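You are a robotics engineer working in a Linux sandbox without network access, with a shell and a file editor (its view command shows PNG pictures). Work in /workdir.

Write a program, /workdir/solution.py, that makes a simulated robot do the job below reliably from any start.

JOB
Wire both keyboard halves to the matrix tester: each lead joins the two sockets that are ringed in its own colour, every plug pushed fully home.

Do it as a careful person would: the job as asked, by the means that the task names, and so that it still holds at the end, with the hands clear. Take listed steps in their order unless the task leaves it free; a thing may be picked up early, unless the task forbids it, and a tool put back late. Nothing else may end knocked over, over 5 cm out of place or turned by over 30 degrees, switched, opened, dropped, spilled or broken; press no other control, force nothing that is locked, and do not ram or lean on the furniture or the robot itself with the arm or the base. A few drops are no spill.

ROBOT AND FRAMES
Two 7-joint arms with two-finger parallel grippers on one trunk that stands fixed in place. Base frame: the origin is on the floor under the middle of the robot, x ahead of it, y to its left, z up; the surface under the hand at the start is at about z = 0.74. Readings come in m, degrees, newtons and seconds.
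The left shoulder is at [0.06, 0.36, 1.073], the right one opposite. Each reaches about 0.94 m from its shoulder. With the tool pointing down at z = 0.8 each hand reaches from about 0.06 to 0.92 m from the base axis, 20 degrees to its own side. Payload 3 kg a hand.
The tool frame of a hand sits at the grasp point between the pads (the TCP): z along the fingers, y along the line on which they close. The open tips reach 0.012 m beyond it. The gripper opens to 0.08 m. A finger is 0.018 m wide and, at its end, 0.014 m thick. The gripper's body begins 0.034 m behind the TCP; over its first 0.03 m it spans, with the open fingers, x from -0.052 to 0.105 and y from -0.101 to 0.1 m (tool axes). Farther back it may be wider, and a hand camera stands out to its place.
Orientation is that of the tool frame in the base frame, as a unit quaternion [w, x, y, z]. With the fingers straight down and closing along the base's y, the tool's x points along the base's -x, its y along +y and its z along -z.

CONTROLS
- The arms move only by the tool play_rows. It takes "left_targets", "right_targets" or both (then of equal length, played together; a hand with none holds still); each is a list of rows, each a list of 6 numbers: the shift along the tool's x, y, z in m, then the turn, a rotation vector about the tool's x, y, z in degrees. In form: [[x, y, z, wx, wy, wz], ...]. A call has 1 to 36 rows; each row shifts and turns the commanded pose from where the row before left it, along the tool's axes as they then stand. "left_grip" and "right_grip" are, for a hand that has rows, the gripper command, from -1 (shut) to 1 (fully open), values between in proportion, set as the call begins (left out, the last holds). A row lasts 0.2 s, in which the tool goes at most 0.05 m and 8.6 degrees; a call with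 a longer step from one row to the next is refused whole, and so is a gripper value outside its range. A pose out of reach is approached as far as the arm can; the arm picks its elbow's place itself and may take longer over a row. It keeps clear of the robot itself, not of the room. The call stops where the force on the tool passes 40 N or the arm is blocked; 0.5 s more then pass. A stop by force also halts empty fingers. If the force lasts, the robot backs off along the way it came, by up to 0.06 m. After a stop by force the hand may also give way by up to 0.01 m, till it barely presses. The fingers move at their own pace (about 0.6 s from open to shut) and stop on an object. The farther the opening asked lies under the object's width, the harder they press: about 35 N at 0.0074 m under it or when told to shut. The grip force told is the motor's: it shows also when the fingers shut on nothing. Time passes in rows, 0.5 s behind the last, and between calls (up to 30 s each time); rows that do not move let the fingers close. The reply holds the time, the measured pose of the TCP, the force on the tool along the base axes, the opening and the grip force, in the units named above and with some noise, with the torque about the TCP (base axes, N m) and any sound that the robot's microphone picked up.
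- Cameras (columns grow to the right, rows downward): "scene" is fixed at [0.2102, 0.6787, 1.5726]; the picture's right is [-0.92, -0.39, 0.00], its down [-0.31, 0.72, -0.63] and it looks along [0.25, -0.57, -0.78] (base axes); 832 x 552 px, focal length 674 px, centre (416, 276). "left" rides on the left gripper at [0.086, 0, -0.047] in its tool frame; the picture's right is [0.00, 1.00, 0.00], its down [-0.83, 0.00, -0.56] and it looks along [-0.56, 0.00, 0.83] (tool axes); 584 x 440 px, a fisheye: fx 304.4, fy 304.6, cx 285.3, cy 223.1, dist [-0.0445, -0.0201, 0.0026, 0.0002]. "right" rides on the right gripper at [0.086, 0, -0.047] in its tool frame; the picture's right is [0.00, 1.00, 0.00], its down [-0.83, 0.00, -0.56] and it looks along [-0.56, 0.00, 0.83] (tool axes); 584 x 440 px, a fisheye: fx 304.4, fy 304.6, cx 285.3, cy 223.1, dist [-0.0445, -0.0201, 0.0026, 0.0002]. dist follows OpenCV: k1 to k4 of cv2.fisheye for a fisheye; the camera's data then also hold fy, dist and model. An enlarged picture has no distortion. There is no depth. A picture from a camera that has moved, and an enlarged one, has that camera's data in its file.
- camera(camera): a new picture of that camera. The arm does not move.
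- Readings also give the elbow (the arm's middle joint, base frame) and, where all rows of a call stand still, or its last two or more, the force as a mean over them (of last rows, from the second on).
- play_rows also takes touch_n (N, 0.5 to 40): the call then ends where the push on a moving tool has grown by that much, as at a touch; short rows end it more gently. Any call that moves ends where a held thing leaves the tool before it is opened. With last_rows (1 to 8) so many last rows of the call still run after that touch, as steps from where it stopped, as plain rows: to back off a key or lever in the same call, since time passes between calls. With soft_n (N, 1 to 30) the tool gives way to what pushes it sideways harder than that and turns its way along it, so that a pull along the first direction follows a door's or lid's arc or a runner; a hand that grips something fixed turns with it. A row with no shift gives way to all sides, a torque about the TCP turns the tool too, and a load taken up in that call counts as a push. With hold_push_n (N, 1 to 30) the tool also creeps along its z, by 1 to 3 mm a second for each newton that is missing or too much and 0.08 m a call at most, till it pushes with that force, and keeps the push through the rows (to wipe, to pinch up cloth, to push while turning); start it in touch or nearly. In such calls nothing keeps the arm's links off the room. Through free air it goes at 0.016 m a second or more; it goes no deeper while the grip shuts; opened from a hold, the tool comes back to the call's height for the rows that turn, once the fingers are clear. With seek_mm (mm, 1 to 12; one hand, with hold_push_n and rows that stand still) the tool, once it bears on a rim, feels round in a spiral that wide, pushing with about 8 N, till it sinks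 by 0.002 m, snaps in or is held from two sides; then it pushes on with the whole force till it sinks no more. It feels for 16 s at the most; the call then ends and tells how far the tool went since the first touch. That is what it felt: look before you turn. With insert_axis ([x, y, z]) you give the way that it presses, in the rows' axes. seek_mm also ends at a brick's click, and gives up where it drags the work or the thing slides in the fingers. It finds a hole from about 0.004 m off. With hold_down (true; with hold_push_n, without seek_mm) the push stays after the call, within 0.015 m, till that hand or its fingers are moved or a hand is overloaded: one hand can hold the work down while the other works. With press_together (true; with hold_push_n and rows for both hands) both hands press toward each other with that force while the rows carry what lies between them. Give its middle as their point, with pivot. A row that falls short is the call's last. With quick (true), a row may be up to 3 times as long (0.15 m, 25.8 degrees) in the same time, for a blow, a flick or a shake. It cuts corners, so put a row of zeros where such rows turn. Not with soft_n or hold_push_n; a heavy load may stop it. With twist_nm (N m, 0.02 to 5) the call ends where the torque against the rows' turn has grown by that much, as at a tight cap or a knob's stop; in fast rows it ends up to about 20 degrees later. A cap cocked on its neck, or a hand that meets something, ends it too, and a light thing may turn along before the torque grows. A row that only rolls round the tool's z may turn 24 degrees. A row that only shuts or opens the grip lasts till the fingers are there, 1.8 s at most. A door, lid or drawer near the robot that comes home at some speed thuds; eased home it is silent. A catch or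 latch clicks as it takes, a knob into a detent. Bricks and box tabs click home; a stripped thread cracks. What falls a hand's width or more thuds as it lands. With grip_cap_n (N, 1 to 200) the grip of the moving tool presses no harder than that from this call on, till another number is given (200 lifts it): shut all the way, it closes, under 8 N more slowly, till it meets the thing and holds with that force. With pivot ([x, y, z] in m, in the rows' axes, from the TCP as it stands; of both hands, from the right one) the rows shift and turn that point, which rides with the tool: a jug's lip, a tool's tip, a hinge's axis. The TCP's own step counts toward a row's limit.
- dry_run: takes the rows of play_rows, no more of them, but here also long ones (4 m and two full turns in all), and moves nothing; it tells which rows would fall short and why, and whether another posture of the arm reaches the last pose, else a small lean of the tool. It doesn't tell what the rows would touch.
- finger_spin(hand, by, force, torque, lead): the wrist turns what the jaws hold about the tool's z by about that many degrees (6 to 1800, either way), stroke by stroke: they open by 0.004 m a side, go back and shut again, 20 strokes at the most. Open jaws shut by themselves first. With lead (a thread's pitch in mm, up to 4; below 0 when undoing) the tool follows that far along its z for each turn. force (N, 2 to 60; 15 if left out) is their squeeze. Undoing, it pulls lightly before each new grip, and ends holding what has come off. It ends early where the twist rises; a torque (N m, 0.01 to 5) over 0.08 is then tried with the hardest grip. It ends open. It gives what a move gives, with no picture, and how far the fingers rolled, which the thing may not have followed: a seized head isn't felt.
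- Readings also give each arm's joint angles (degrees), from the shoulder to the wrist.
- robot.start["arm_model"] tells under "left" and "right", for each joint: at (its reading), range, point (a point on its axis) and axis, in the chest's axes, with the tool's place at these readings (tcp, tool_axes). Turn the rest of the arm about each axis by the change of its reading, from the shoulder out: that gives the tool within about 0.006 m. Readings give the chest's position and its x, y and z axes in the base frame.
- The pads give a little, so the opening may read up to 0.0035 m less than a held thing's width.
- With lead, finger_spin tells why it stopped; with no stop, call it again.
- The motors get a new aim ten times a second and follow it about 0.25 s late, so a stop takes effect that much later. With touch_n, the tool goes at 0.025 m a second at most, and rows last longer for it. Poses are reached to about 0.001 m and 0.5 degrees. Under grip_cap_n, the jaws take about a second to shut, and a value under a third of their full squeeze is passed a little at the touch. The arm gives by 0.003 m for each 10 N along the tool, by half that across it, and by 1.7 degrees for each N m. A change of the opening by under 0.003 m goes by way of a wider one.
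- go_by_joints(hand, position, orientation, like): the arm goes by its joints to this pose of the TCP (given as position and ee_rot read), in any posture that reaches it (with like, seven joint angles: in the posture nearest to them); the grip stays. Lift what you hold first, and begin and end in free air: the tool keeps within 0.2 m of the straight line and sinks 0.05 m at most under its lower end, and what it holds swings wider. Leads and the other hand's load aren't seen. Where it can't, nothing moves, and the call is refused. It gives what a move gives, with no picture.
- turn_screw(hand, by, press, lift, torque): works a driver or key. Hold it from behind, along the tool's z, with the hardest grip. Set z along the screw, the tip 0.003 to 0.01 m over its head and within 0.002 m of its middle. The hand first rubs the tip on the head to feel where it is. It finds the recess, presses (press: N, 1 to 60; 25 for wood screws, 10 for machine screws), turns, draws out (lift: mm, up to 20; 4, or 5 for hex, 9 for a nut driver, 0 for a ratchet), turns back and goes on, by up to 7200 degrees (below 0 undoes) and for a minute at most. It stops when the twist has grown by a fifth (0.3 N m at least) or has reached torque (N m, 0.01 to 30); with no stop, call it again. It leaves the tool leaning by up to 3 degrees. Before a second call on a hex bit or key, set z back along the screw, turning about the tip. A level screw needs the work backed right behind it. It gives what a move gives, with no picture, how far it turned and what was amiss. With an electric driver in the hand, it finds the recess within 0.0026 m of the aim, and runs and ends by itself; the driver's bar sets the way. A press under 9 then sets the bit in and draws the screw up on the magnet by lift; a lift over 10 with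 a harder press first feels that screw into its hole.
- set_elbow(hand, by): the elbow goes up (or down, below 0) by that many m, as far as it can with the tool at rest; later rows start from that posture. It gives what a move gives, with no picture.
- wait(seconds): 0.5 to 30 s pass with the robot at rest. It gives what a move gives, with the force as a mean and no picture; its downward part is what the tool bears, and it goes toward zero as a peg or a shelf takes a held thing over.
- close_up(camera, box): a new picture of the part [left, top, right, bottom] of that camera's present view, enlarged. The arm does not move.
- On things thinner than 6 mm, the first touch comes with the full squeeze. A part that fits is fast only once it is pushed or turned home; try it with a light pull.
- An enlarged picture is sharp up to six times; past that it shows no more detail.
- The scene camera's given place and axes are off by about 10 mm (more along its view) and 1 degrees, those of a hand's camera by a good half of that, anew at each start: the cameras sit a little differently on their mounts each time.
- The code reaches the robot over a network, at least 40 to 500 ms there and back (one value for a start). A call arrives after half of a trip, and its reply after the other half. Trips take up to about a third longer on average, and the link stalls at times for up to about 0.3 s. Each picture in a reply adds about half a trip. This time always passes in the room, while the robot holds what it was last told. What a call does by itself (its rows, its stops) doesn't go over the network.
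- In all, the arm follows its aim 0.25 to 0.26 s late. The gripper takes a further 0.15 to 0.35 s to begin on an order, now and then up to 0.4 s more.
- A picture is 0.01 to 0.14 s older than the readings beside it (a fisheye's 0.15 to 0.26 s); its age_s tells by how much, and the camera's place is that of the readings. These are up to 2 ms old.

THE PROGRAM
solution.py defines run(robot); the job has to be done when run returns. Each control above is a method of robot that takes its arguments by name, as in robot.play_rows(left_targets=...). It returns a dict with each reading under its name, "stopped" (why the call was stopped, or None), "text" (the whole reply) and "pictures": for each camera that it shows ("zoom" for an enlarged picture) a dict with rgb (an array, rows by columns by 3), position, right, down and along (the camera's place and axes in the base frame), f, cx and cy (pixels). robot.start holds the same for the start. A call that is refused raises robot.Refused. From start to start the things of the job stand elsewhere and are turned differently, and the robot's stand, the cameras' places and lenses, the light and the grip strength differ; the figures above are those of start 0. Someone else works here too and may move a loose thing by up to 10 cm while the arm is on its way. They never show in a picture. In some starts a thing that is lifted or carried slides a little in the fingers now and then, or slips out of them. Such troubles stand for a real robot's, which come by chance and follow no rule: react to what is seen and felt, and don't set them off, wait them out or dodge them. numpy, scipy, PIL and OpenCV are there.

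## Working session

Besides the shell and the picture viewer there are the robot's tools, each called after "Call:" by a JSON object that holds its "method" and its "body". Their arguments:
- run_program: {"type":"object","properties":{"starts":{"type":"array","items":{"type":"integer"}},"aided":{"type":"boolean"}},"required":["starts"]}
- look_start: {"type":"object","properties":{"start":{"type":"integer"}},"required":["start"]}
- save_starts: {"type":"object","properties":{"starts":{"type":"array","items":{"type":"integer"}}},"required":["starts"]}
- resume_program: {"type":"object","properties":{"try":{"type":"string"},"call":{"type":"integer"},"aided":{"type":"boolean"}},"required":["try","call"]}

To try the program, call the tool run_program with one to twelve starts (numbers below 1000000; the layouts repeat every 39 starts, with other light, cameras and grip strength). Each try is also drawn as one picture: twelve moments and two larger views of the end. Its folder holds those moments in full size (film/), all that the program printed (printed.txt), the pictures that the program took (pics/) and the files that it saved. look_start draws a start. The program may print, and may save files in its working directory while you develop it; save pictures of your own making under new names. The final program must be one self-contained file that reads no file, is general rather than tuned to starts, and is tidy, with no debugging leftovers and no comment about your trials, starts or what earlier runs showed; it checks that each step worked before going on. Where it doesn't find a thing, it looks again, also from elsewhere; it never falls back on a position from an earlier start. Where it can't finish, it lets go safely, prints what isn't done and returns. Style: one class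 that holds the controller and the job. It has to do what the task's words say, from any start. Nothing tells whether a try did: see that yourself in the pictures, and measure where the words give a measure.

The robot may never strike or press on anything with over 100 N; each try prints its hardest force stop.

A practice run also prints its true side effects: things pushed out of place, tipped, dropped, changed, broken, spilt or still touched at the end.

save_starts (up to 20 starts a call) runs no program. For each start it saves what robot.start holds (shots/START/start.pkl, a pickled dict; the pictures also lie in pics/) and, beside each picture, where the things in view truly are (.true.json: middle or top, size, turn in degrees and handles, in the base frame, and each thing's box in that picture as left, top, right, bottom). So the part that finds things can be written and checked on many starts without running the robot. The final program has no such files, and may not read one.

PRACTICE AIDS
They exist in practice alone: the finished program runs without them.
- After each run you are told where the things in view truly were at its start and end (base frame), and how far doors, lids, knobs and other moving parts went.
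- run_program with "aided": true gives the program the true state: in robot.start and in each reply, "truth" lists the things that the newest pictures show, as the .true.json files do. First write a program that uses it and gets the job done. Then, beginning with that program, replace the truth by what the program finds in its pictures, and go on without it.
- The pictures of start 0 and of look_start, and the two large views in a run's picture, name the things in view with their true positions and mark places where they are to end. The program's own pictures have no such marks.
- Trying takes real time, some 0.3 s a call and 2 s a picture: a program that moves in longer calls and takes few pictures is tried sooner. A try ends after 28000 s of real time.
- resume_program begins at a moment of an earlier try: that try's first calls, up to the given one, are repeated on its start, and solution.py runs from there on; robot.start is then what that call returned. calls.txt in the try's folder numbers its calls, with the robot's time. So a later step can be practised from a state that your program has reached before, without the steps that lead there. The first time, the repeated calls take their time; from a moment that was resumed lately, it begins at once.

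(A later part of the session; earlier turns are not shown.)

```bash
cd /workdir; ls; ls runs | tail -20; wc -l src/*; python3 summ.py 022 | cut -c1-420
```

```text
R.pkl
__pycache__
arm.py
body.py
build.sh
devlib.py
exp.py
exp2.py
exp3.py
held011.pkl
held012.pkl
held016.pkl
left_cal0.npy
lib.py
mont.py
off.py
patchcols.npy
pics
rec.py
right_cal0.npy
rules.py
runs
shots
show.sh
solution.py
src
src_v1
src_v2
src_v3
src_v4
src_v5
start0
sub.py
summ.py
t1.py
t10.py
t11.py
t12.py
t13.py
t14.py
t15.py
t16.py
t17.py
t18.py
t19.py
t2.py
t20.py
t21.py
t22.py
t23.py
t24.py
t25.py
t26.py
t27.py
t28.py
t29.py
t3.py
t30.py
t31.py
t32.py
t33.py
t4.py
t40.py
t41.py
t42.py
t43.py
t44.py
t45.py
t46.py
t5.py
t50.py
t51.py
t52.py
t53.py
t54.py
t55.py
t56.py
t6.py
t7.py
t8.py
t9.py
view
018_start216
018_start255
018_start60
018_start99
019_start294
019_start333
019_start372
019_start411
019_start62
019_start67
020_start62
021_start62
022_start196
022_start59
022_start61
022_start62
022_start63
022_start64
022_start65
022_start66
   84 src/a_head.py
  379 src/b_vision.py
  177 src/c_plan.py
  586 src/d_job.py
   54 src/y_faults.py
   96 src/z_dev.py
 1376 total
022_start59 (0.72,0.00) t=979 n=667 ey-0.377#541 tk 28 tries 11111111111111 held>=0.78 gap -0.6..9.0/64 [#106 FAULT slide 2.6 0.2 -5] [#134 FAULT slide 3.8 1.6 -3] [#295 FAULT slide -2.4 1.9 -1] [#423 FAULT slide 0.7 2.2 -6] [#450 FAULT slide -4.1 2.3 -2] [#512 FAULT slide 4.9 1.8 2] [#526 FAULT drop at (0.5393 -0.2266 1.0401 52.2 -0.2 0.0)] thud#527 thud#528 [#529 carry the plug has left the fingers] press_again#545
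022_start61 (0.67,0.05) t=859 n=608 ey-0.381#513 tk 19 tries ok held>=0.82 gap -1.4..0.6/32 [#348 FAULT slide 2.5 0.8 3] [#416 FAULT slide 1.5 0.4 6] [#444 FAULT slide -0.9 1.5 -5] press_again#562
022_start62 (0.52,0.05) t=1194 n=638 ey-0.397#430 tk 31 tries ok held>=0.84 gap -0.2..0.8/16 [#92 FAULT slide -3.1 0.2 0] [#204 pick the fingers met something on their way down] [#468 FAULT slide 2.3 0.3 -3]
022_start63 (0.67,-0.05) t=1100 n=718 ey-0.396#401 tk 33 tries ok held>=0.81 gap -0.6..0.6/16 [#69 FAULT slide 2.6 0.4 -6] [#87 FAULT drop at (0.6226 0.0084 0.8403 -0.1 0.0 0.0)] [#90 carry the plug has left the fingers] [#114 FAULT drop at (0.5695 0.2563 1.1403 -78.1 -0.2 0.0)] thud#115 [#117 carry the plug has left the fingers] [#130 FAULT slide -0.1 1.6 11] [#137 FAULT drop at (0.5458 0.3230 0.8403 -76.1 0.3 -0.0)
022_start64 (0.57,0.05) t=955 n=651 ey-0.381#434 tk 20 tries ok held>=0.77 gap -0.4..1.6/32 [#95 FAULT drop at (0.5220 -0.1585 0.8397 -0.0 -0.3 0.0)] thud#96 [#98 carry the plug has left the fingers] [#110 FAULT slide -2.0 2.8 3] STOP:pick#113 [#113 pick the fingers did not close on one plug] [#167 FAULT slide 3.6 1.4 4] [#290 FAULT slide 3.8 1.3 -7] [#330 FAULT slide 2.8 1.3 6] [#391 FAULT slide -3.8 1.4 -0] press_a
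022_start65 (0.67,0.05) t=900 n=598 ey-0.375#462 tk 31 tries ok held>=0.79 gap -0.2..0.8/16 [#56 FAULT slide -2.6 1.1 -1] [#130 FAULT slide -1.9 0.8 2] [#305 FAULT slide -0.8 0.1 1]
022_start66 (0.52,-0.00) t=972 n=569 ey-0.396#503 tk 19 tries ok held>=0.84 gap -0.6..0.4/16
022_start196 (0.77,-0.05) t=953 n=642 ey-0.384#346 tk 23 tries ok held>=0.79 gap -0.8..1.0/16 [#76 FAULT slide 0.6 1.2 -4] [#83 FAULT drop at (0.6886 0.3362 0.8399 72.2 4.7 -0.0)] thud#84 [#86 carry the plug has left the fingers] [#155 FAULT slide 4.3 2.2 4] [#252 FAULT slide -2.3 0.4 4] [#279 FAULT slide 1.2 0.4 -1] [#314 FAULT slide 1.9 1.2 -8] [#352 FAULT slide 2.5 1.3 0] [#427 FAULT drop at (0.6322 -0.4785 1.1399
```

```bash
cd /workdir; grep -n FAULT runs/022_start59/log.txt; cat runs/022_start59/printed.txt | head -60; cat build.sh; cat show.sh
```

```text
142:!! FAULT slide 2.6 0.2 -5
184:!! FAULT slide 3.8 1.6 -3
411:!! FAULT slide -2.4 1.9 -1
593:!! FAULT slide 0.7 2.2 -6
634:!! FAULT slide -4.1 2.3 -2
723:!! FAULT slide 4.9 1.8 2
739:!! FAULT drop at (0.5393 -0.2266 1.0401 52.2 -0.2 0.0)
Setback: the plug has left the fingers
No plug for the right side can be taken as it lies.
No plug for the right side can be taken as it lies.
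No plug for the right side can be taken as it lies.
No plug for the right side can be taken as it lies.
The job is not done.  Leads not wired: purple
#!/bin/sh
cd /workdir
cat src/a_head.py src/b_vision.py src/c_plan.py src/d_job.py > solution.py
if [ "$1" = faults ]; then echo "FAULT_P, FAULT_SLIDE, FAULT_FETCH, FAULT_BURY, FAULT_SEED = $2" >> solution.py; cat src/y_faults.py >> solution.py; fi
if [ "$1" != final ]; then cat src/z_dev.py >> solution.py; fi
python3 -m py_compile solution.py && wc -l solution.py
show () { sed -n "/#$2 /,/#$3 /p" runs/$1/log.txt | grep -v "truth \[\]\|go_by" | sed -E 's/ j3=.* ey=[-0-9.]+//; s/\((left|right) hand\): the force on the tool//; s/ t=([0-9]+)\/[0-9]+/ t\1/; s/ cpu [0-9.]+//; s/ err \[[^]]*\]//' | cut -c1-${4:-150}; }
```

```bash
cd /workdir; cat src/a_head.py src/d_job.py
```

```text
"""Wire both keyboard halves to the matrix tester.

Each hand camera finds the row of sockets and calibrates itself on it.  Each lead is then
lifted clear by one plug, laid down with its other plug on a free spot, and plugged in one end
after the other.  Lengths are in metres and angles in degrees.  A pose is a position of the TCP
with the tool's (yaw, pitch, roll).  Bench coordinates are (u, d, h): to the left along the row
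of sockets from its middle, out from the boxes' front, and up from the table.
"""
import contextlib
import itertools
from types import SimpleNamespace as Record

import cv2
import numpy as np
from scipy import ndimage
from scipy.optimize import least_squares, linear_sum_assignment
from scipy.spatial.transform import Rotation

# The robot.
SIDE = {"left": 1, "right": -1}
SHOULDER = np.array([0.06, 0.36, 1.073])
WRIST_BACK, WRIST_ASIDE, SHORTEST_ARM, LONGEST_ARM = 0.207, 0.088, 0.22, 0.712
WRIST_MIDDLE, WRIST_RANGE, REACH_ACROSS = -45, 164, 0.22
EASY_POSTURE = np.array([0, 0, 0, 110, 0, 70, 0])
STIFFNESS = 3300
CAMERA_IN_TOOL = np.array([0.086, 0.0, -0.047])
FINGER_TIP, FINGER_WIDTH, FINGER_THICKNESS = 0.012, 0.018, 0.014
# Points on the palm, the block before it, the camera and the fingers, in the tool frame.
UNDERSIDE = np.array(
    [(x, y, -0.034) for x in np.linspace(-0.022, 0.022, 7) for y in np.linspace(-0.102, 0.102, 35)]
    + [(x, y, -0.046) for x in (-0.052, -0.04) for y in (-0.022, 0, 0.022)]
    + [(x, y, -0.036) for x in (0.07, 0.112) for y in (-0.016, 0.016)]
    + [(x, side * y, z) for x in (-0.009, 0.009) for side in (-1, 1)
       for y, z in ((0.01, 0.012), (0.024, 0.012), (0.026, -0.006), (0.037, -0.025))])
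UP = np.array([0.0, 0.0, 1.0])

# The tester and the two fixtures.
TABLE_Z = 0.74
SOCKET_U = np.array([315, 279, 243, 207, 129, 93, 57, 21,
                     -21, -57, -93, -129, -207, -243, -279, -315]) / 1000
SOCKET_H, RING_RADIUS = 0.038, 0.012
BOX_H, BOX_U, LABEL_D = 0.058, 0.342, -0.0105
KEYS_H, KEYS_U, KEYS_D = 0.077, 0.185, -0.03
WALL_U = -0.595

# The leads.  A plug's nose is the front of its barrel, where the pin begins.
PIN, BARREL, BARREL_RADIUS, CABLE_RADIUS = 0.014, 0.026, 0.0059, 0.0018
# A plug's edges as seen from behind: (distance behind the nose, radius, turn toward the camera).
FRONT_ARC = [(0.001, BARREL_RADIUS, turn) for turn in (15, 30, 45, 58, 70, 83)]
SLEEVE_FOOT = [(0.028, 0.0038, turn) for turn in (20, 40, 60, 80)]
REAR_OUTLINE = [(0.026, 0.0055, -23), (0.026, 0.0055, -34), (0.026, 0.0055, -44),
                (0.0325, 0.0032, 0), (0.034, 0.003, 0), (0.0355, 0.00275, 0),
                (0.036, 0.0026, -15), (0.036, 0.0026, -30)]
COLOURS = ("red", "orange", "yellow", "green", "blue", "purple", "pink", "white")
WHITE = COLOURS.index("white")
# Their (R, G, B) as multiples of the table's colour, up to brightness.
TINTS = np.array([[3.0, 1, 0.9], [2.05, 1, 0.41], [1.34, 1, 0.27], [0.52, 1, 0.57],
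                  [0.66, 1, 1.62], [1.68, 1, 1.82], [1.82, 1, 1.13], [1.15, 1, 0.895]])
PLUG_MATCH, SURE_MATCH, HELD_MATCH = 0.63, 0.68, 0.52
# A plug is home if it stands off by no more than this, and hardly more than its neighbours.
SEAT_GAP, ODD_GAP = 0.0015, 0.00065

# The way of working.
PARKED = {hand: np.array([0.40, 0.38 * side, 1.08, 0, 0, 0]) for hand, side in SIDE.items()}
OPENING, GRIP_BEHIND_NOSE, SHORTEST_NOSE = 0.019, 0.016, 0.012
TABLE_CLEARANCE, SHALLOWEST_GRIP, SOUND_GRIP = 0.0017, 0.0002, 0.003
GENTLE_SQUEEZE, FULL_SQUEEZE = 6, 200
TRAVEL_H, HANG_H, STANDOFF = 0.10, 0.40, 0.036
LANDING_REACH, TAIL_REACH, LOOPS_D = 0.335, 0.282, 0.2
# The TCP while a hanging lead is laid down: (distance from where its tail lands, height).
LAYING = [(0.08, HANG_H), (0.12, 0.30), (0.20, 0.24), (0.27, 0.17), (0.32, 0.11)]
# Raking a plug away from the boxes: the fingertips' least and last d, their height and lean.
RAKE_FROM_D, RAKE_TO_D, RAKE_H, RAKE_PITCH = 0.012, 0.09, 0.0035, 16
# Looks at the rings: the camera's (bearing, dip, distance) and the tool's (yaw, pitch).
RING_LOOKS = [(0, 45, 0.25, 0, 0), (30, 55, 0.22, 75, -10), (0, 35, 0.2, 0, 25),
              (0, 40, 0.17, 0, 10), (-30, 55, 0.22, -75, -10), (0, 55, 0.22, 0, -20)]
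# Looks at the table: the camera's (u, d), with u counted toward the hand's own side.
TABLE_LOOKS = [(0.2, 0.17), (0.02, 0.21), (0.36, 0.13)]
# How far ahead of a lying plug the fingers come down, try after try, before they slide onto it.
WAYS_IN = [0, 0.022, -0.022, 0.034]
# Where the pin is tried, one place after the other: (aside, up) from the socket's middle.
HOLE_SEARCH = [(0, 0), (0, 0), (0, 0.0015), (0, -0.0015), (0.0015, 0), (-0.0015, 0)]
# Parts of a hand camera's picture.
BETWEEN_FINGERS, FOUR_SOCKETS = [198, 245, 373, 420], [160, 180, 410, 330]


# ---------------------------------------------------------------------------- the job

class Setback(Exception):
    """A step did not work out."""


class Wiring:
    """The controller and the job.  One hand works at a time, while the other is parked."""

    def __init__(self, robot):
        self.robot = robot
        self.readings = dict(robot.start)
        self.hand = "right"
        self.aim = np.zeros(6)
        self.aim = self.pose()
        self.held = None
        self.snapped = False
        self.mount = {hand: np.zeros(6) for hand in SIDE}
        self.table = {}
        self.bench = None
        self.sockets = []
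        self.tried = []

    # ------------------------------------------------------------------------ moving and seeing

    def call(self, control, **arguments):
        reply = getattr(self.robot, control)(**arguments)
        self.readings.update(reply)
        self.snapped |= "snap" in reply["text"]
        return reply

    def reading(self, name):
        return self.readings[f"{self.hand}_{name}"]

    def pose(self):
        """The measured pose, with its yaw counted the way the wrist has turned."""
        w, x, y, z = self.reading("ee_rot")
        yaw, roll, lean = Rotation.from_quat([x, y, z, w]).as_euler("ZXY", degrees=True)
        near = self.aim[3:]
        return np.r_[self.reading("position"), near + wrap([yaw, 180 - lean, roll] - near)]

    def play(self, pose, step=0.04, still=0, opening=None, **guard):
        """Moves straight to a pose near by; tells whether the hand got there without a stop."""
        guard[self.hand + "_targets"] = make_rows(make_path([self.aim, pose], step, 8)
                                                  + [pose] * still)
        if opening is not None:
            guard[self.hand + "_grip"] = opening / 0.04 - 1
        reply = self.call("play_rows", **guard)
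        self.aim = pose
        if reply["stopped"] or "out of reach" in reply["text"]:
            self.aim = self.pose()
            return False
        return True

    def move(self, *poses, step=0.04, still=0, **options):
        """Moves through free air leg by leg, and checks that the hand keeps what it holds."""
        legs = make_path([self.aim, *poses], min(30 * step, 0.16), 64)[1:]
        for leg in legs:
            self.mind_elbow()
            free = self.play(leg, step, still * (leg is legs[-1]), **options)
            if self.held and self.reading("width") < BARREL_RADIUS:
                self.held = None
                raise Setback("the plug has left the fingers")
            miss = np.abs(self.pose() - leg)
            if not free or miss[:3].max() > 0.015 or miss[3:].max() > 4:
                self.aim = self.pose()
                raise Setback(f"the {self.hand} hand did not get there")

    def steer(self, pose, **options):
        """A short move that also makes up for the arm's present error."""
        return self.play(self.aim + pose - self.pose(), **options)

    def reaches(self, *poses):
        rows = make_rows(make_path([self.aim, *poses], 0.2, 30))
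        return "fall short" not in self.robot.dry_run(**{self.hand + "_targets": rows})["text"]

    def take_posture(self, like, pose):
        """Goes by the joints to a pose, in the posture nearest to the given joint angles."""
        x, y, z, w = Rotation.from_matrix(tool_axes(pose[3:])).as_quat()
        with contextlib.suppress(self.robot.Refused):
            reply = self.call("go_by_joints", hand=self.hand, position=pose[:3].tolist(),
                              orientation=[w, x, y, z], like=like.tolist())
            self.aim = self.pose() if reply["stopped"] else pose

    def mind_elbow(self):
        """Keeps the upper arm from twisting far, and the right one from leaning to the wall."""
        joints = self.reading("joint angles")
        swing, lean, twist = joints[:3]
        by = max(np.clip(lean / 2, -15, 15), swing + twist - 25) - swing
        wallward = self.hand == "right" and lean * np.sign(by) > -15
        if abs(by) > (12 if wallward else 35) and self.aim[2] > TABLE_Z + 0.9 * TRAVEL_H:
            change = np.clip(by, -35, 35) * np.array([1, 0, -1, 0, 0, 0, 0])
            self.take_posture(joints + change, self.aim)

    def at_height(self, pose, height):
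        return np.r_[pose[:2], self.bench.origin[2] + height, pose[3:]]

    def over_open_table(self, height):
        """The pose at that height nearest to the present one, away from boxes, edge and wall."""
        u, d, _ = to_bench(self.bench, self.aim[:3])
        u = np.clip(u, *sorted(SIDE[self.hand] * np.array([-0.06, 0.44])))
        spot = to_base(self.bench, u, np.clip(d, 0.14, 0.21), height)
        return np.r_[spot, self.aim[3:5], 0]

    def park(self):
        self.move(PARKED[self.hand])

    def use(self, hand):
        if hand != self.hand:
            self.park()
            self.hand = hand
            self.aim = self.pose()

    def picture(self, box=None):
        if box:
            picture = self.call("close_up", camera=self.hand, box=box)["pictures"]["zoom"]
        else:
            picture = self.call("camera", camera=self.hand)["pictures"][self.hand]
        return {**picture, "rgb": np.asarray(picture["rgb"], np.float32)}

    def view(self, box=None):
        return read_colours(make_view(self.picture(box), self.mount[self.hand]),
                            self.table[self.hand])

    # ------------------------------------------------------------------------ finding the sockets

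    def find_sockets(self):
        benches, sockets, seen = [], [], []
        for hand, side in SIDE.items():
            socket_u = SOCKET_U[SOCKET_U * side > 0]
            for x, y in ((0.56, 0.15), (0.45, 0.15), (0.65, 0.1), (0.45, 0.3)):
                found = self.attempt(self.calibrate_hand, hand, (x, y * side, 1.05), socket_u)
                if found:
                    break
            else:
                raise Setback(f"the {hand} sockets were not found")
            bench, colours = found
            benches.append(bench)
            seen += [chroma(np.median(colour, 0), self.table[hand]) for colour in colours]
            sockets += [Record(hand=hand, u=u, centre=to_base(bench, u, 0, SOCKET_H), seated=False,
                               pressed_again=False, tails=[]) for u in socket_u]
        unlike = np.linalg.norm(np.array(seen)[:, None] - np.repeat(TINT_CHROMA, 2, 0), axis=-1)
        for socket, column in zip(sockets, linear_sum_assignment(unlike ** 2)[1]):
            socket.colour = column // 2
        for socket, other in itertools.permutations(sockets, 2):
            if socket.colour == other.colour:
                socket.mate = other
        left, right = (to_base(bench, side * BOX_U / 2, 0)
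                       for bench, side in zip(benches, SIDE.values()))
        self.bench = Record(origin=(left + right) / 2, yaw=bearing(left - right) - 90)
        self.sockets = sockets

    def calibrate_hand(self, hand, lookout, socket_u):
        """Finds the boxes from a lookout, then looks at the rings from several sides."""
        self.use(hand)
        self.move(np.r_[lookout, 0, 0, 0], still=1, opening=0.08)
        rough = find_bench(make_view(self.picture(), np.zeros(6)))
        if not rough:
            raise Setback("the boxes are not in view")
        middle = to_base(rough, socket_u.mean(), 0, SOCKET_H)
        pictures = []
        for way, dip, distance, yaw, pitch in RING_LOOKS:
            camera = middle - distance * heading(rough.yaw + way, -dip)
            self.move(look_pose(camera, rough.yaw + yaw, pitch), still=2)
            pictures.append(self.picture())
        for u in (0, -0.02, 0.02):
            guess = Record(origin=to_base(rough, u, 0), yaw=rough.yaw)
            bench, mount, colours = calibrate(pictures, guess, socket_u)
            if min(map(len, colours)) >= 3:
                break
        else:
            raise Setback("not all of the rings were seen well")
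        self.mount[hand] = mount
        view = make_view(pictures[-1], mount)
        spots = grid(socket_u.mean() + spread(0.12, 0.004), np.arange(0.03, 0.2, 0.004))
        self.table[hand] = np.median(sample(view, view.rgb, to_base(bench, *spots.T)), 0)
        return bench, colours

    # ------------------------------------------------------------------------ choosing a plug

    def seated_u(self):
        return np.array([socket.u for socket in self.sockets if socket.seated])

    def survey(self, hand, u, d):
        """Looks down on the table before the boxes."""
        self.use(hand)
        camera = to_base(self.bench, u * SIDE[hand], d, 0.32)
        self.move(look_pose(camera, self.bench.yaw, -20), still=1, opening=0.08)
        if np.abs(self.reading("joint angles")[:3]).max() > 60:
            self.take_posture(EASY_POSTURE, self.aim)
        limits = sorted(SIDE[hand] * (u + np.array([-0.36, 0.38])))
        return make_chart(self.view(), self.bench, limits, (0.004, 0.33))

    def loose_plugs(self, chart, colour):
        """The plugs of a colour on the chart, but for those that are in their sockets."""
        taken = [project(chart.view, socket.centre - BARREL / 2 * heading(self.bench.yaw))
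                 for socket in self.sockets if socket.seated and socket.colour == colour]
        return [plug for plug in find_plugs(chart, colour)
                if all(np.linalg.norm(project(chart.view, plug.middle) - pixel) > 20
                       for pixel in taken)]

    def tries_at(self, plug):
        return sum(np.linalg.norm(plug.middle - spot) < 0.01 for spot in self.tried)

    def choices(self, chart, plugs, sockets):
        """The grasps that would fill one of the sockets.  Leads near the boxes come first."""
        choices = []
        for socket in sockets:
            own = [plug for plug in plugs if plug.colour == socket.colour]
            landing = (best_landing(chart, socket, self.seated_u())
                       if own and not socket.mate.seated else None)
            lead = chart.leads[socket.colour]
            lane = chart.ds @ lead.sum(1) / (lead.sum() + 1)
            for plug in own:
                grasp = cheapest(grasps(self.bench, plug, socket, self.seated_u()))
                if grasp:
                    near, tries = clutter(chart, plug), self.tries_at(plug)
< truncated lines 304-354 >
...y=lambda pose: abs(pose[4] - above[4])), heading(plug.yaw)
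        way_in = next(way for way in (grasp.way_in, -grasp.way_in, 0) if way == 0 or gripper_room(
            self.bench, shifted(pose, way * axis), self.seated_u()) > -0.0005)
        if way_in:
            self.move(shifted(self.aim, way_in * axis))
        self.come_down(shifted(pose, way_in * axis), plug.middle[2])
        if way_in:
            self.steer(np.r_[pose[:2], self.pose()[2:]], step=0.003, touch_n=5)
        self.close_on_plug(plug.middle + BARREL / 2 * axis, axis)

    def come_down(self, pose, level):
        """Lowers the fingertips past a plug's level, slowly and no farther than a touch."""
        self.move(shifted(pose, 0.012 * UP), step=0.005, touch_n=6)
        self.steer(shifted(pose, 0.003 * UP), step=0.002, touch_n=3)
        for _ in range(2):
            free = self.steer(pose, step=0.001, touch_n=3)
            if free or self.pose()[2] < pose[2] + 0.001:
                break
        if self.pose()[2] - FINGER_TIP > level + 0.0005:
            raise Setback("the fingers met something on their way down")
        if not free or self.pose()[2] < pose[2] - 0.0007:
            self.steer(shifted(self.pose(), 0.0007 * UP))

    def rake_out(self, rake):
        """Draws a plug away from the boxes: from behind it or, with no room there, from on top."""
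        self.tried.append(rake.plug.middle)
        self.use(rake.hand)
        behind, out = rake.path
        self.move(self.at_height(behind, TRAVEL_H), opening=0.003)
        self.move(shifted(behind, 0.024 * UP), step=0.005, touch_n=6)
        for height in (0.012, 0):
            self.steer(shifted(behind, height * UP), step=0.0015, touch_n=3)
        if self.pose()[2] < behind[2] + 0.003:
            self.steer(shifted(out, 0.001 * UP), step=0.004, touch_n=10)
        else:
            self.play(shifted(self.aim, -0.03 * heading(self.bench.yaw)), step=0.002, hold_push_n=4)
            self.aim = self.pose()
        self.move(self.at_height(self.aim, TRAVEL_H), step=0.02)

    def close_on_plug(self, nose, axis):
        """Shuts the fingers on a plug, gently at first, and notes how they hold it."""
        for squeeze, widest in ((GENTLE_SQUEEZE, 0.0142), (FULL_SQUEEZE, 0.0128)):
            self.play(self.aim, opening=0, grip_cap_n=squeeze)
            if not 0.009 < self.reading("width") < widest:
                raise Setback("the fingers did not close on one plug")
        pose = self.pose()
        centred = tool_axes(pose[3:]) * [1, 0, 1]
        self.held = Record(nose=(nose - pose[:3]) @ centred, axis=unit(axis @ centred))

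    def open_fingers(self):
        self.held = None
        self.play(self.aim, opening=OPENING, grip_cap_n=FULL_SQUEEZE)

    def take_from_socket(self, socket, gap):
        """Takes hold of the plug that stands off from a socket by gap, if one is there."""
        hold = cheapest(holds(self.bench, socket))
        ahead = heading(self.bench.yaw)
        self.use(hold.hand)
        pose = socket_pose(self.bench, socket, hold.pitch, gap)
        self.move(self.at_height(pose, TRAVEL_H), opening=OPENING)
        self.come_down(pose, socket.centre[2])
        try:
            self.close_on_plug(socket.centre - gap * ahead, ahead)
        finally:
            socket.seated = self.reading("width") > BARREL_RADIUS

    def unplug(self, socket):
        """Draws the held plug out of its socket."""
        socket.seated = False
        self.move(shifted(self.aim, -STANDOFF * heading(self.bench.yaw)), step=0.005)

    def lift(self, yaw, slack=0):
        """Lifts what was taken, and begins to turn toward a yaw to ease the wrist."""
        self.move(shifted(self.aim, 0.012 * UP), step=0.01)
        turn = [0, 0, 0, np.clip(yaw - self.aim[3], -25, 25), 0, 0]
        self.move(self.at_height(shifted(self.aim, slack), TRAVEL_H) + turn, step=0.025)

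    def carry(self, socket, landing):
        """Brings the held plug before its socket; a free tail is laid down on the way."""
        pitch = self.aim[4]
        before = socket_pose(self.bench, socket, pitch, STANDOFF)
        if landing:
            path = laying_path(landing.point, landing.yaw, pitch)
            self.lift(landing.yaw)
            self.move(self.over_open_table(HANG_H), path[0], step=0.025, still=4)
            self.move(*path[1:], self.at_height(before, TRAVEL_H), before, step=0.02)
        else:
            self.lift(self.bench.yaw, 0.02 * unit((socket.mate.centre - self.aim[:3]) * [1, 1, 0]))
            self.move(self.at_height(before, TRAVEL_H), before, step=0.025)

    # ------------------------------------------------------------------------ plugging in

    def insert(self, socket):
        """Plugs in what the hand holds before a socket, and lifts the hand away."""
        ahead, across = heading(self.bench.yaw + np.array([0, 90]))
        for aside, up in HOLE_SEARCH:
            home, nose = self.home_pose(socket)
            home = shifted(home, aside * across + up * UP)
            if self.enter(home):
                if self.press_home(home, must_snap=True):
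                    self.leave(socket)
                    return
                if nose < SHORTEST_NOSE and self.way_to(home) < PIN / 2:
                    front = socket.centre - self.way_to(home) * ahead
                    self.open_fingers()
                    self.steer(shifted(self.pose(), (nose - GRIP_BEHIND_NOSE) * ahead), step=0.005)
                    self.close_on_plug(front, ahead)
            self.move(shifted(self.aim, (self.way_to(home) - STANDOFF) * ahead), step=0.006)
        raise Setback("the plug does not go in")

    def home_pose(self, socket):
        """Looks at the held plug: the pose that has it home, and how far its nose stands out."""
        for _ in range(3):
            pose = self.pose()
            axes = tool_axes(pose[3:])
            expected = Record(nose=pose[:3] + axes @ self.held.nose, axis=axes @ self.held.axis,
                              colour=socket.colour)
            plug = fit_held(self.view(BETWEEN_FINGERS), expected)
            if plug.match > HELD_MATCH:
                break
            self.move(shifted(self.aim, 0.015 * UP))
        else:
            raise Setback("the plug is not seen well between the fingers")
        nose, axis = (plug.nose - pose[:3]) @ axes, plug.axis @ axes
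        level = pose[4] - np.degrees(np.arcsin(plug.axis[2]))
        options = []
        for pitch in np.arange(-9, 23):
            angles = (self.bench.yaw, pitch, 0)
            tip = tool_axes(angles) @ (nose + PIN * axis)
            home = np.r_[socket.centre + PIN * heading(self.bench.yaw) - tip, angles]
            options.append(Record(pose=home, cost=abs(pitch - level) + 2 * strain(self.hand, home)))
        best = cheapest(options)
        if best.cost > 12 or abs(best.pose[4] - level) > 7:
            raise Setback("the plug sits askew between the fingers")
        return best.pose, -nose[0]

    def way_to(self, pose):
        return (pose - self.pose())[:3] @ heading(self.bench.yaw)

    def push(self):
        return -np.dot(self.reading("force"), heading(self.bench.yaw))

    def enter(self, home):
        """Lines the pin up with the hole and eases it in; tells whether it went in."""
        ahead = heading(self.bench.yaw)
        lined_up = shifted(home, -(PIN + 0.004) * ahead)
        for _ in range(4):
            self.steer(lined_up, step=0.008, touch_n=7)
            if np.linalg.norm(np.cross((lined_up - self.pose())[:3], ahead)) < 0.0006:
                break
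        for _ in range(2):
            free = self.steer(shifted(home, (0.005 - PIN) * ahead), step=0.0012, still=2, touch_n=9)
            if self.way_to(home) < PIN - (0.002 if free and self.push() < 7 else 0.004):
                return True
        return False

    def press_home(self, home, must_snap):
        """Pushes the plug till it bears on the socket, then eases off; tells whether it is home."""
        ahead = heading(self.bench.yaw)
        self.snapped = not must_snap
        self.play(shifted(self.aim, (self.way_to(home) + 0.005) * ahead), step=0.003, still=2)
        for force in (20, 30):
            if not (self.snapped and self.push() > 12):
                self.play(shifted(self.aim, (force - self.push()) / STIFFNESS * ahead), still=2)
        bears = self.push() > 12 and self.way_to(home) < 0.005
        self.play(shifted(self.aim, -max(self.push() - 2, 0) / STIFFNESS * ahead), step=0.003)
        return self.snapped and bears

    def leave(self, socket):
        socket.seated = True
        self.open_fingers()
        self.move(self.at_height(self.aim, TRAVEL_H))

    def press_again(self, socket, gap):
        """Sees to a plug that stands off from its socket."""
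        self.take_from_socket(socket, gap)
        socket.pressed_again = True
        home = shifted(self.pose(), gap * heading(self.bench.yaw))
        if gap < PIN / 3 and self.press_home(home, must_snap=False):
            self.leave(socket)
        else:
            self.unplug(socket)
            self.insert(socket)

    def let_go(self):
        """Lays down what the hand may hold, and takes the hand up and away from the wall."""
        if self.held:
            height = max(self.aim[2] - self.bench.origin[2], 0.06)
            with contextlib.suppress(Setback):
                self.move(self.at_height(self.aim, height), self.over_open_table(height),
                          self.over_open_table(0.04), step=0.02)
        if self.held:
            with contextlib.suppress(Setback):
                self.move(self.at_height(self.aim, 0.015), step=0.002, touch_n=3)
        self.open_fingers()
        for _ in range(3):
            risen = self.play(shifted(self.aim, max(TABLE_Z + TRAVEL_H - self.aim[2], 0) * UP))
            self.play(shifted(self.aim, [0, -0.04 * SIDE[self.hand], 0]), step=0.005, touch_n=10)
            if risen:
                break
        wrist_flipped = abs(self.reading("joint angles")[4]) > 90
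        if wrist_flipped:
            self.play(shifted(self.aim, TRAVEL_H * UP))
            self.take_posture(EASY_POSTURE, PARKED[self.hand])

    # ------------------------------------------------------------------------ the whole

    def attempt(self, step, *arguments):
        """Does a step and gives its result; after a setback it lets go and gives None."""
        try:
            return step(*arguments)
        except (Setback, self.robot.Refused) as setback:
            print("Setback:", setback)
            self.let_go()
            return None

    def wire_one(self, hand, select):
        """Goes one plug further on a hand's side; gives False if there is nothing to do."""
        free = [socket for socket in self.sockets if socket.hand == hand and not socket.seated]
        wanted = [socket for socket in free
                  if socket.mate.seated and len(socket.mate.tails) < 3] or free
        begun = next((socket.mate for socket in wanted if socket.mate.seated), None)
        if not free:
            return False
        charts, choices = [], []
        for look in TABLE_LOOKS:
            charts.append(self.survey(hand, *look))
            plugs = [plug for colour in {socket.colour for socket in wanted}
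                     for plug in self.loose_plugs(charts[-1], colour)]
            choices += self.choices(charts[-1], plugs, wanted)
            rake = self.best_rake(charts[-1], plugs, choices)
            if rake:
                self.rake_out(rake)
                return True
            if select and not begun:
                choices = select(choices)
                if not choices:
                    return False
            grasp = cheapest(choices)
            if grasp and not grasp.doubtful:
                break
        if begun and (not grasp or grasp.doubtful and len(begun.tails) < 3):
            socket, landing = begun, best_landing(charts[0], begun, self.seated_u())
            if landing.cost == np.inf:
                raise Setback("there is no room to lay the lead down")
            self.take_from_socket(socket, 0)
            self.unplug(socket)
        elif grasp:
            socket, landing = grasp.socket, grasp.landing
            self.pick(grasp)
            if grasp.fetch:
                self.let_go()
                return True
        else:
            print(f"No plug for the {hand} side can be taken as it lies.")
            return False
        self.carry(socket, landing)
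        self.insert(socket)
        if landing:
            socket.tails.append(landing.tail)
        return True

    def wire_side(self, hand, select=None):
        """Wires the leads on a hand's side, or only those that select leaves to choose from."""
        for _ in range(14):
            if self.attempt(self.wire_one, hand, select) is False:
                return

    def inspect(self, hand, u):
        """Looks at four sockets and sees to any plug that is not home; tells if all four were."""
        self.use(hand)
        self.move(look_pose(to_base(self.bench, u, 0.13, 0.17), self.bench.yaw, 0), still=2,
                  opening=0.08)
        view = self.view(FOUR_SOCKETS)
        sockets = [socket for socket in self.sockets if abs(socket.u - u) < 0.06]
        gaps = [seat_gap(view, socket, self.bench.yaw) for socket in sockets]
        usual = np.median([gap or 0 for gap in gaps])
        well = True
        for socket, gap in zip(sockets, gaps):
            limit = SEAT_GAP if socket.pressed_again else min(usual + ODD_GAP, SEAT_GAP)
            if gap is None or gap > limit:
                well = False
                if socket.seated or gap:
                    self.attempt(self.press_again, socket, gap or 0)
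            else:
                socket.seated = True
        return well

    def wire_all(self):
        """Tells whether every plug was seen to be home in the end."""
        self.find_sockets()
        for hand, select in (("right", self.urgent_and_on_top), ("left", self.urgent),
                             ("right", self.urgent)):
            self.wire_side(hand, select)
        for _ in range(4):
            for hand in SIDE:
                self.wire_side(hand)
            if all([self.attempt(self.inspect, hand, SIDE[hand] * u)
                    for hand in reversed(SIDE) for u in (0.261, 0.075)]):
                return True
        return False

    def work(self):
        done = self.attempt(self.wire_all)
        self.attempt(self.park)
        if done:
            print("All eight leads are wired.")
        else:
            wired = {COLOURS[socket.colour] for socket in self.sockets
                     if socket.seated and socket.mate.seated}
            print("The job is not done.  Leads not wired:",
                  ", ".join(colour for colour in COLOURS if colour not in wired)
                  or "none, but not every plug was seen to be home")


def run(robot):
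    Wiring(robot).work()
```

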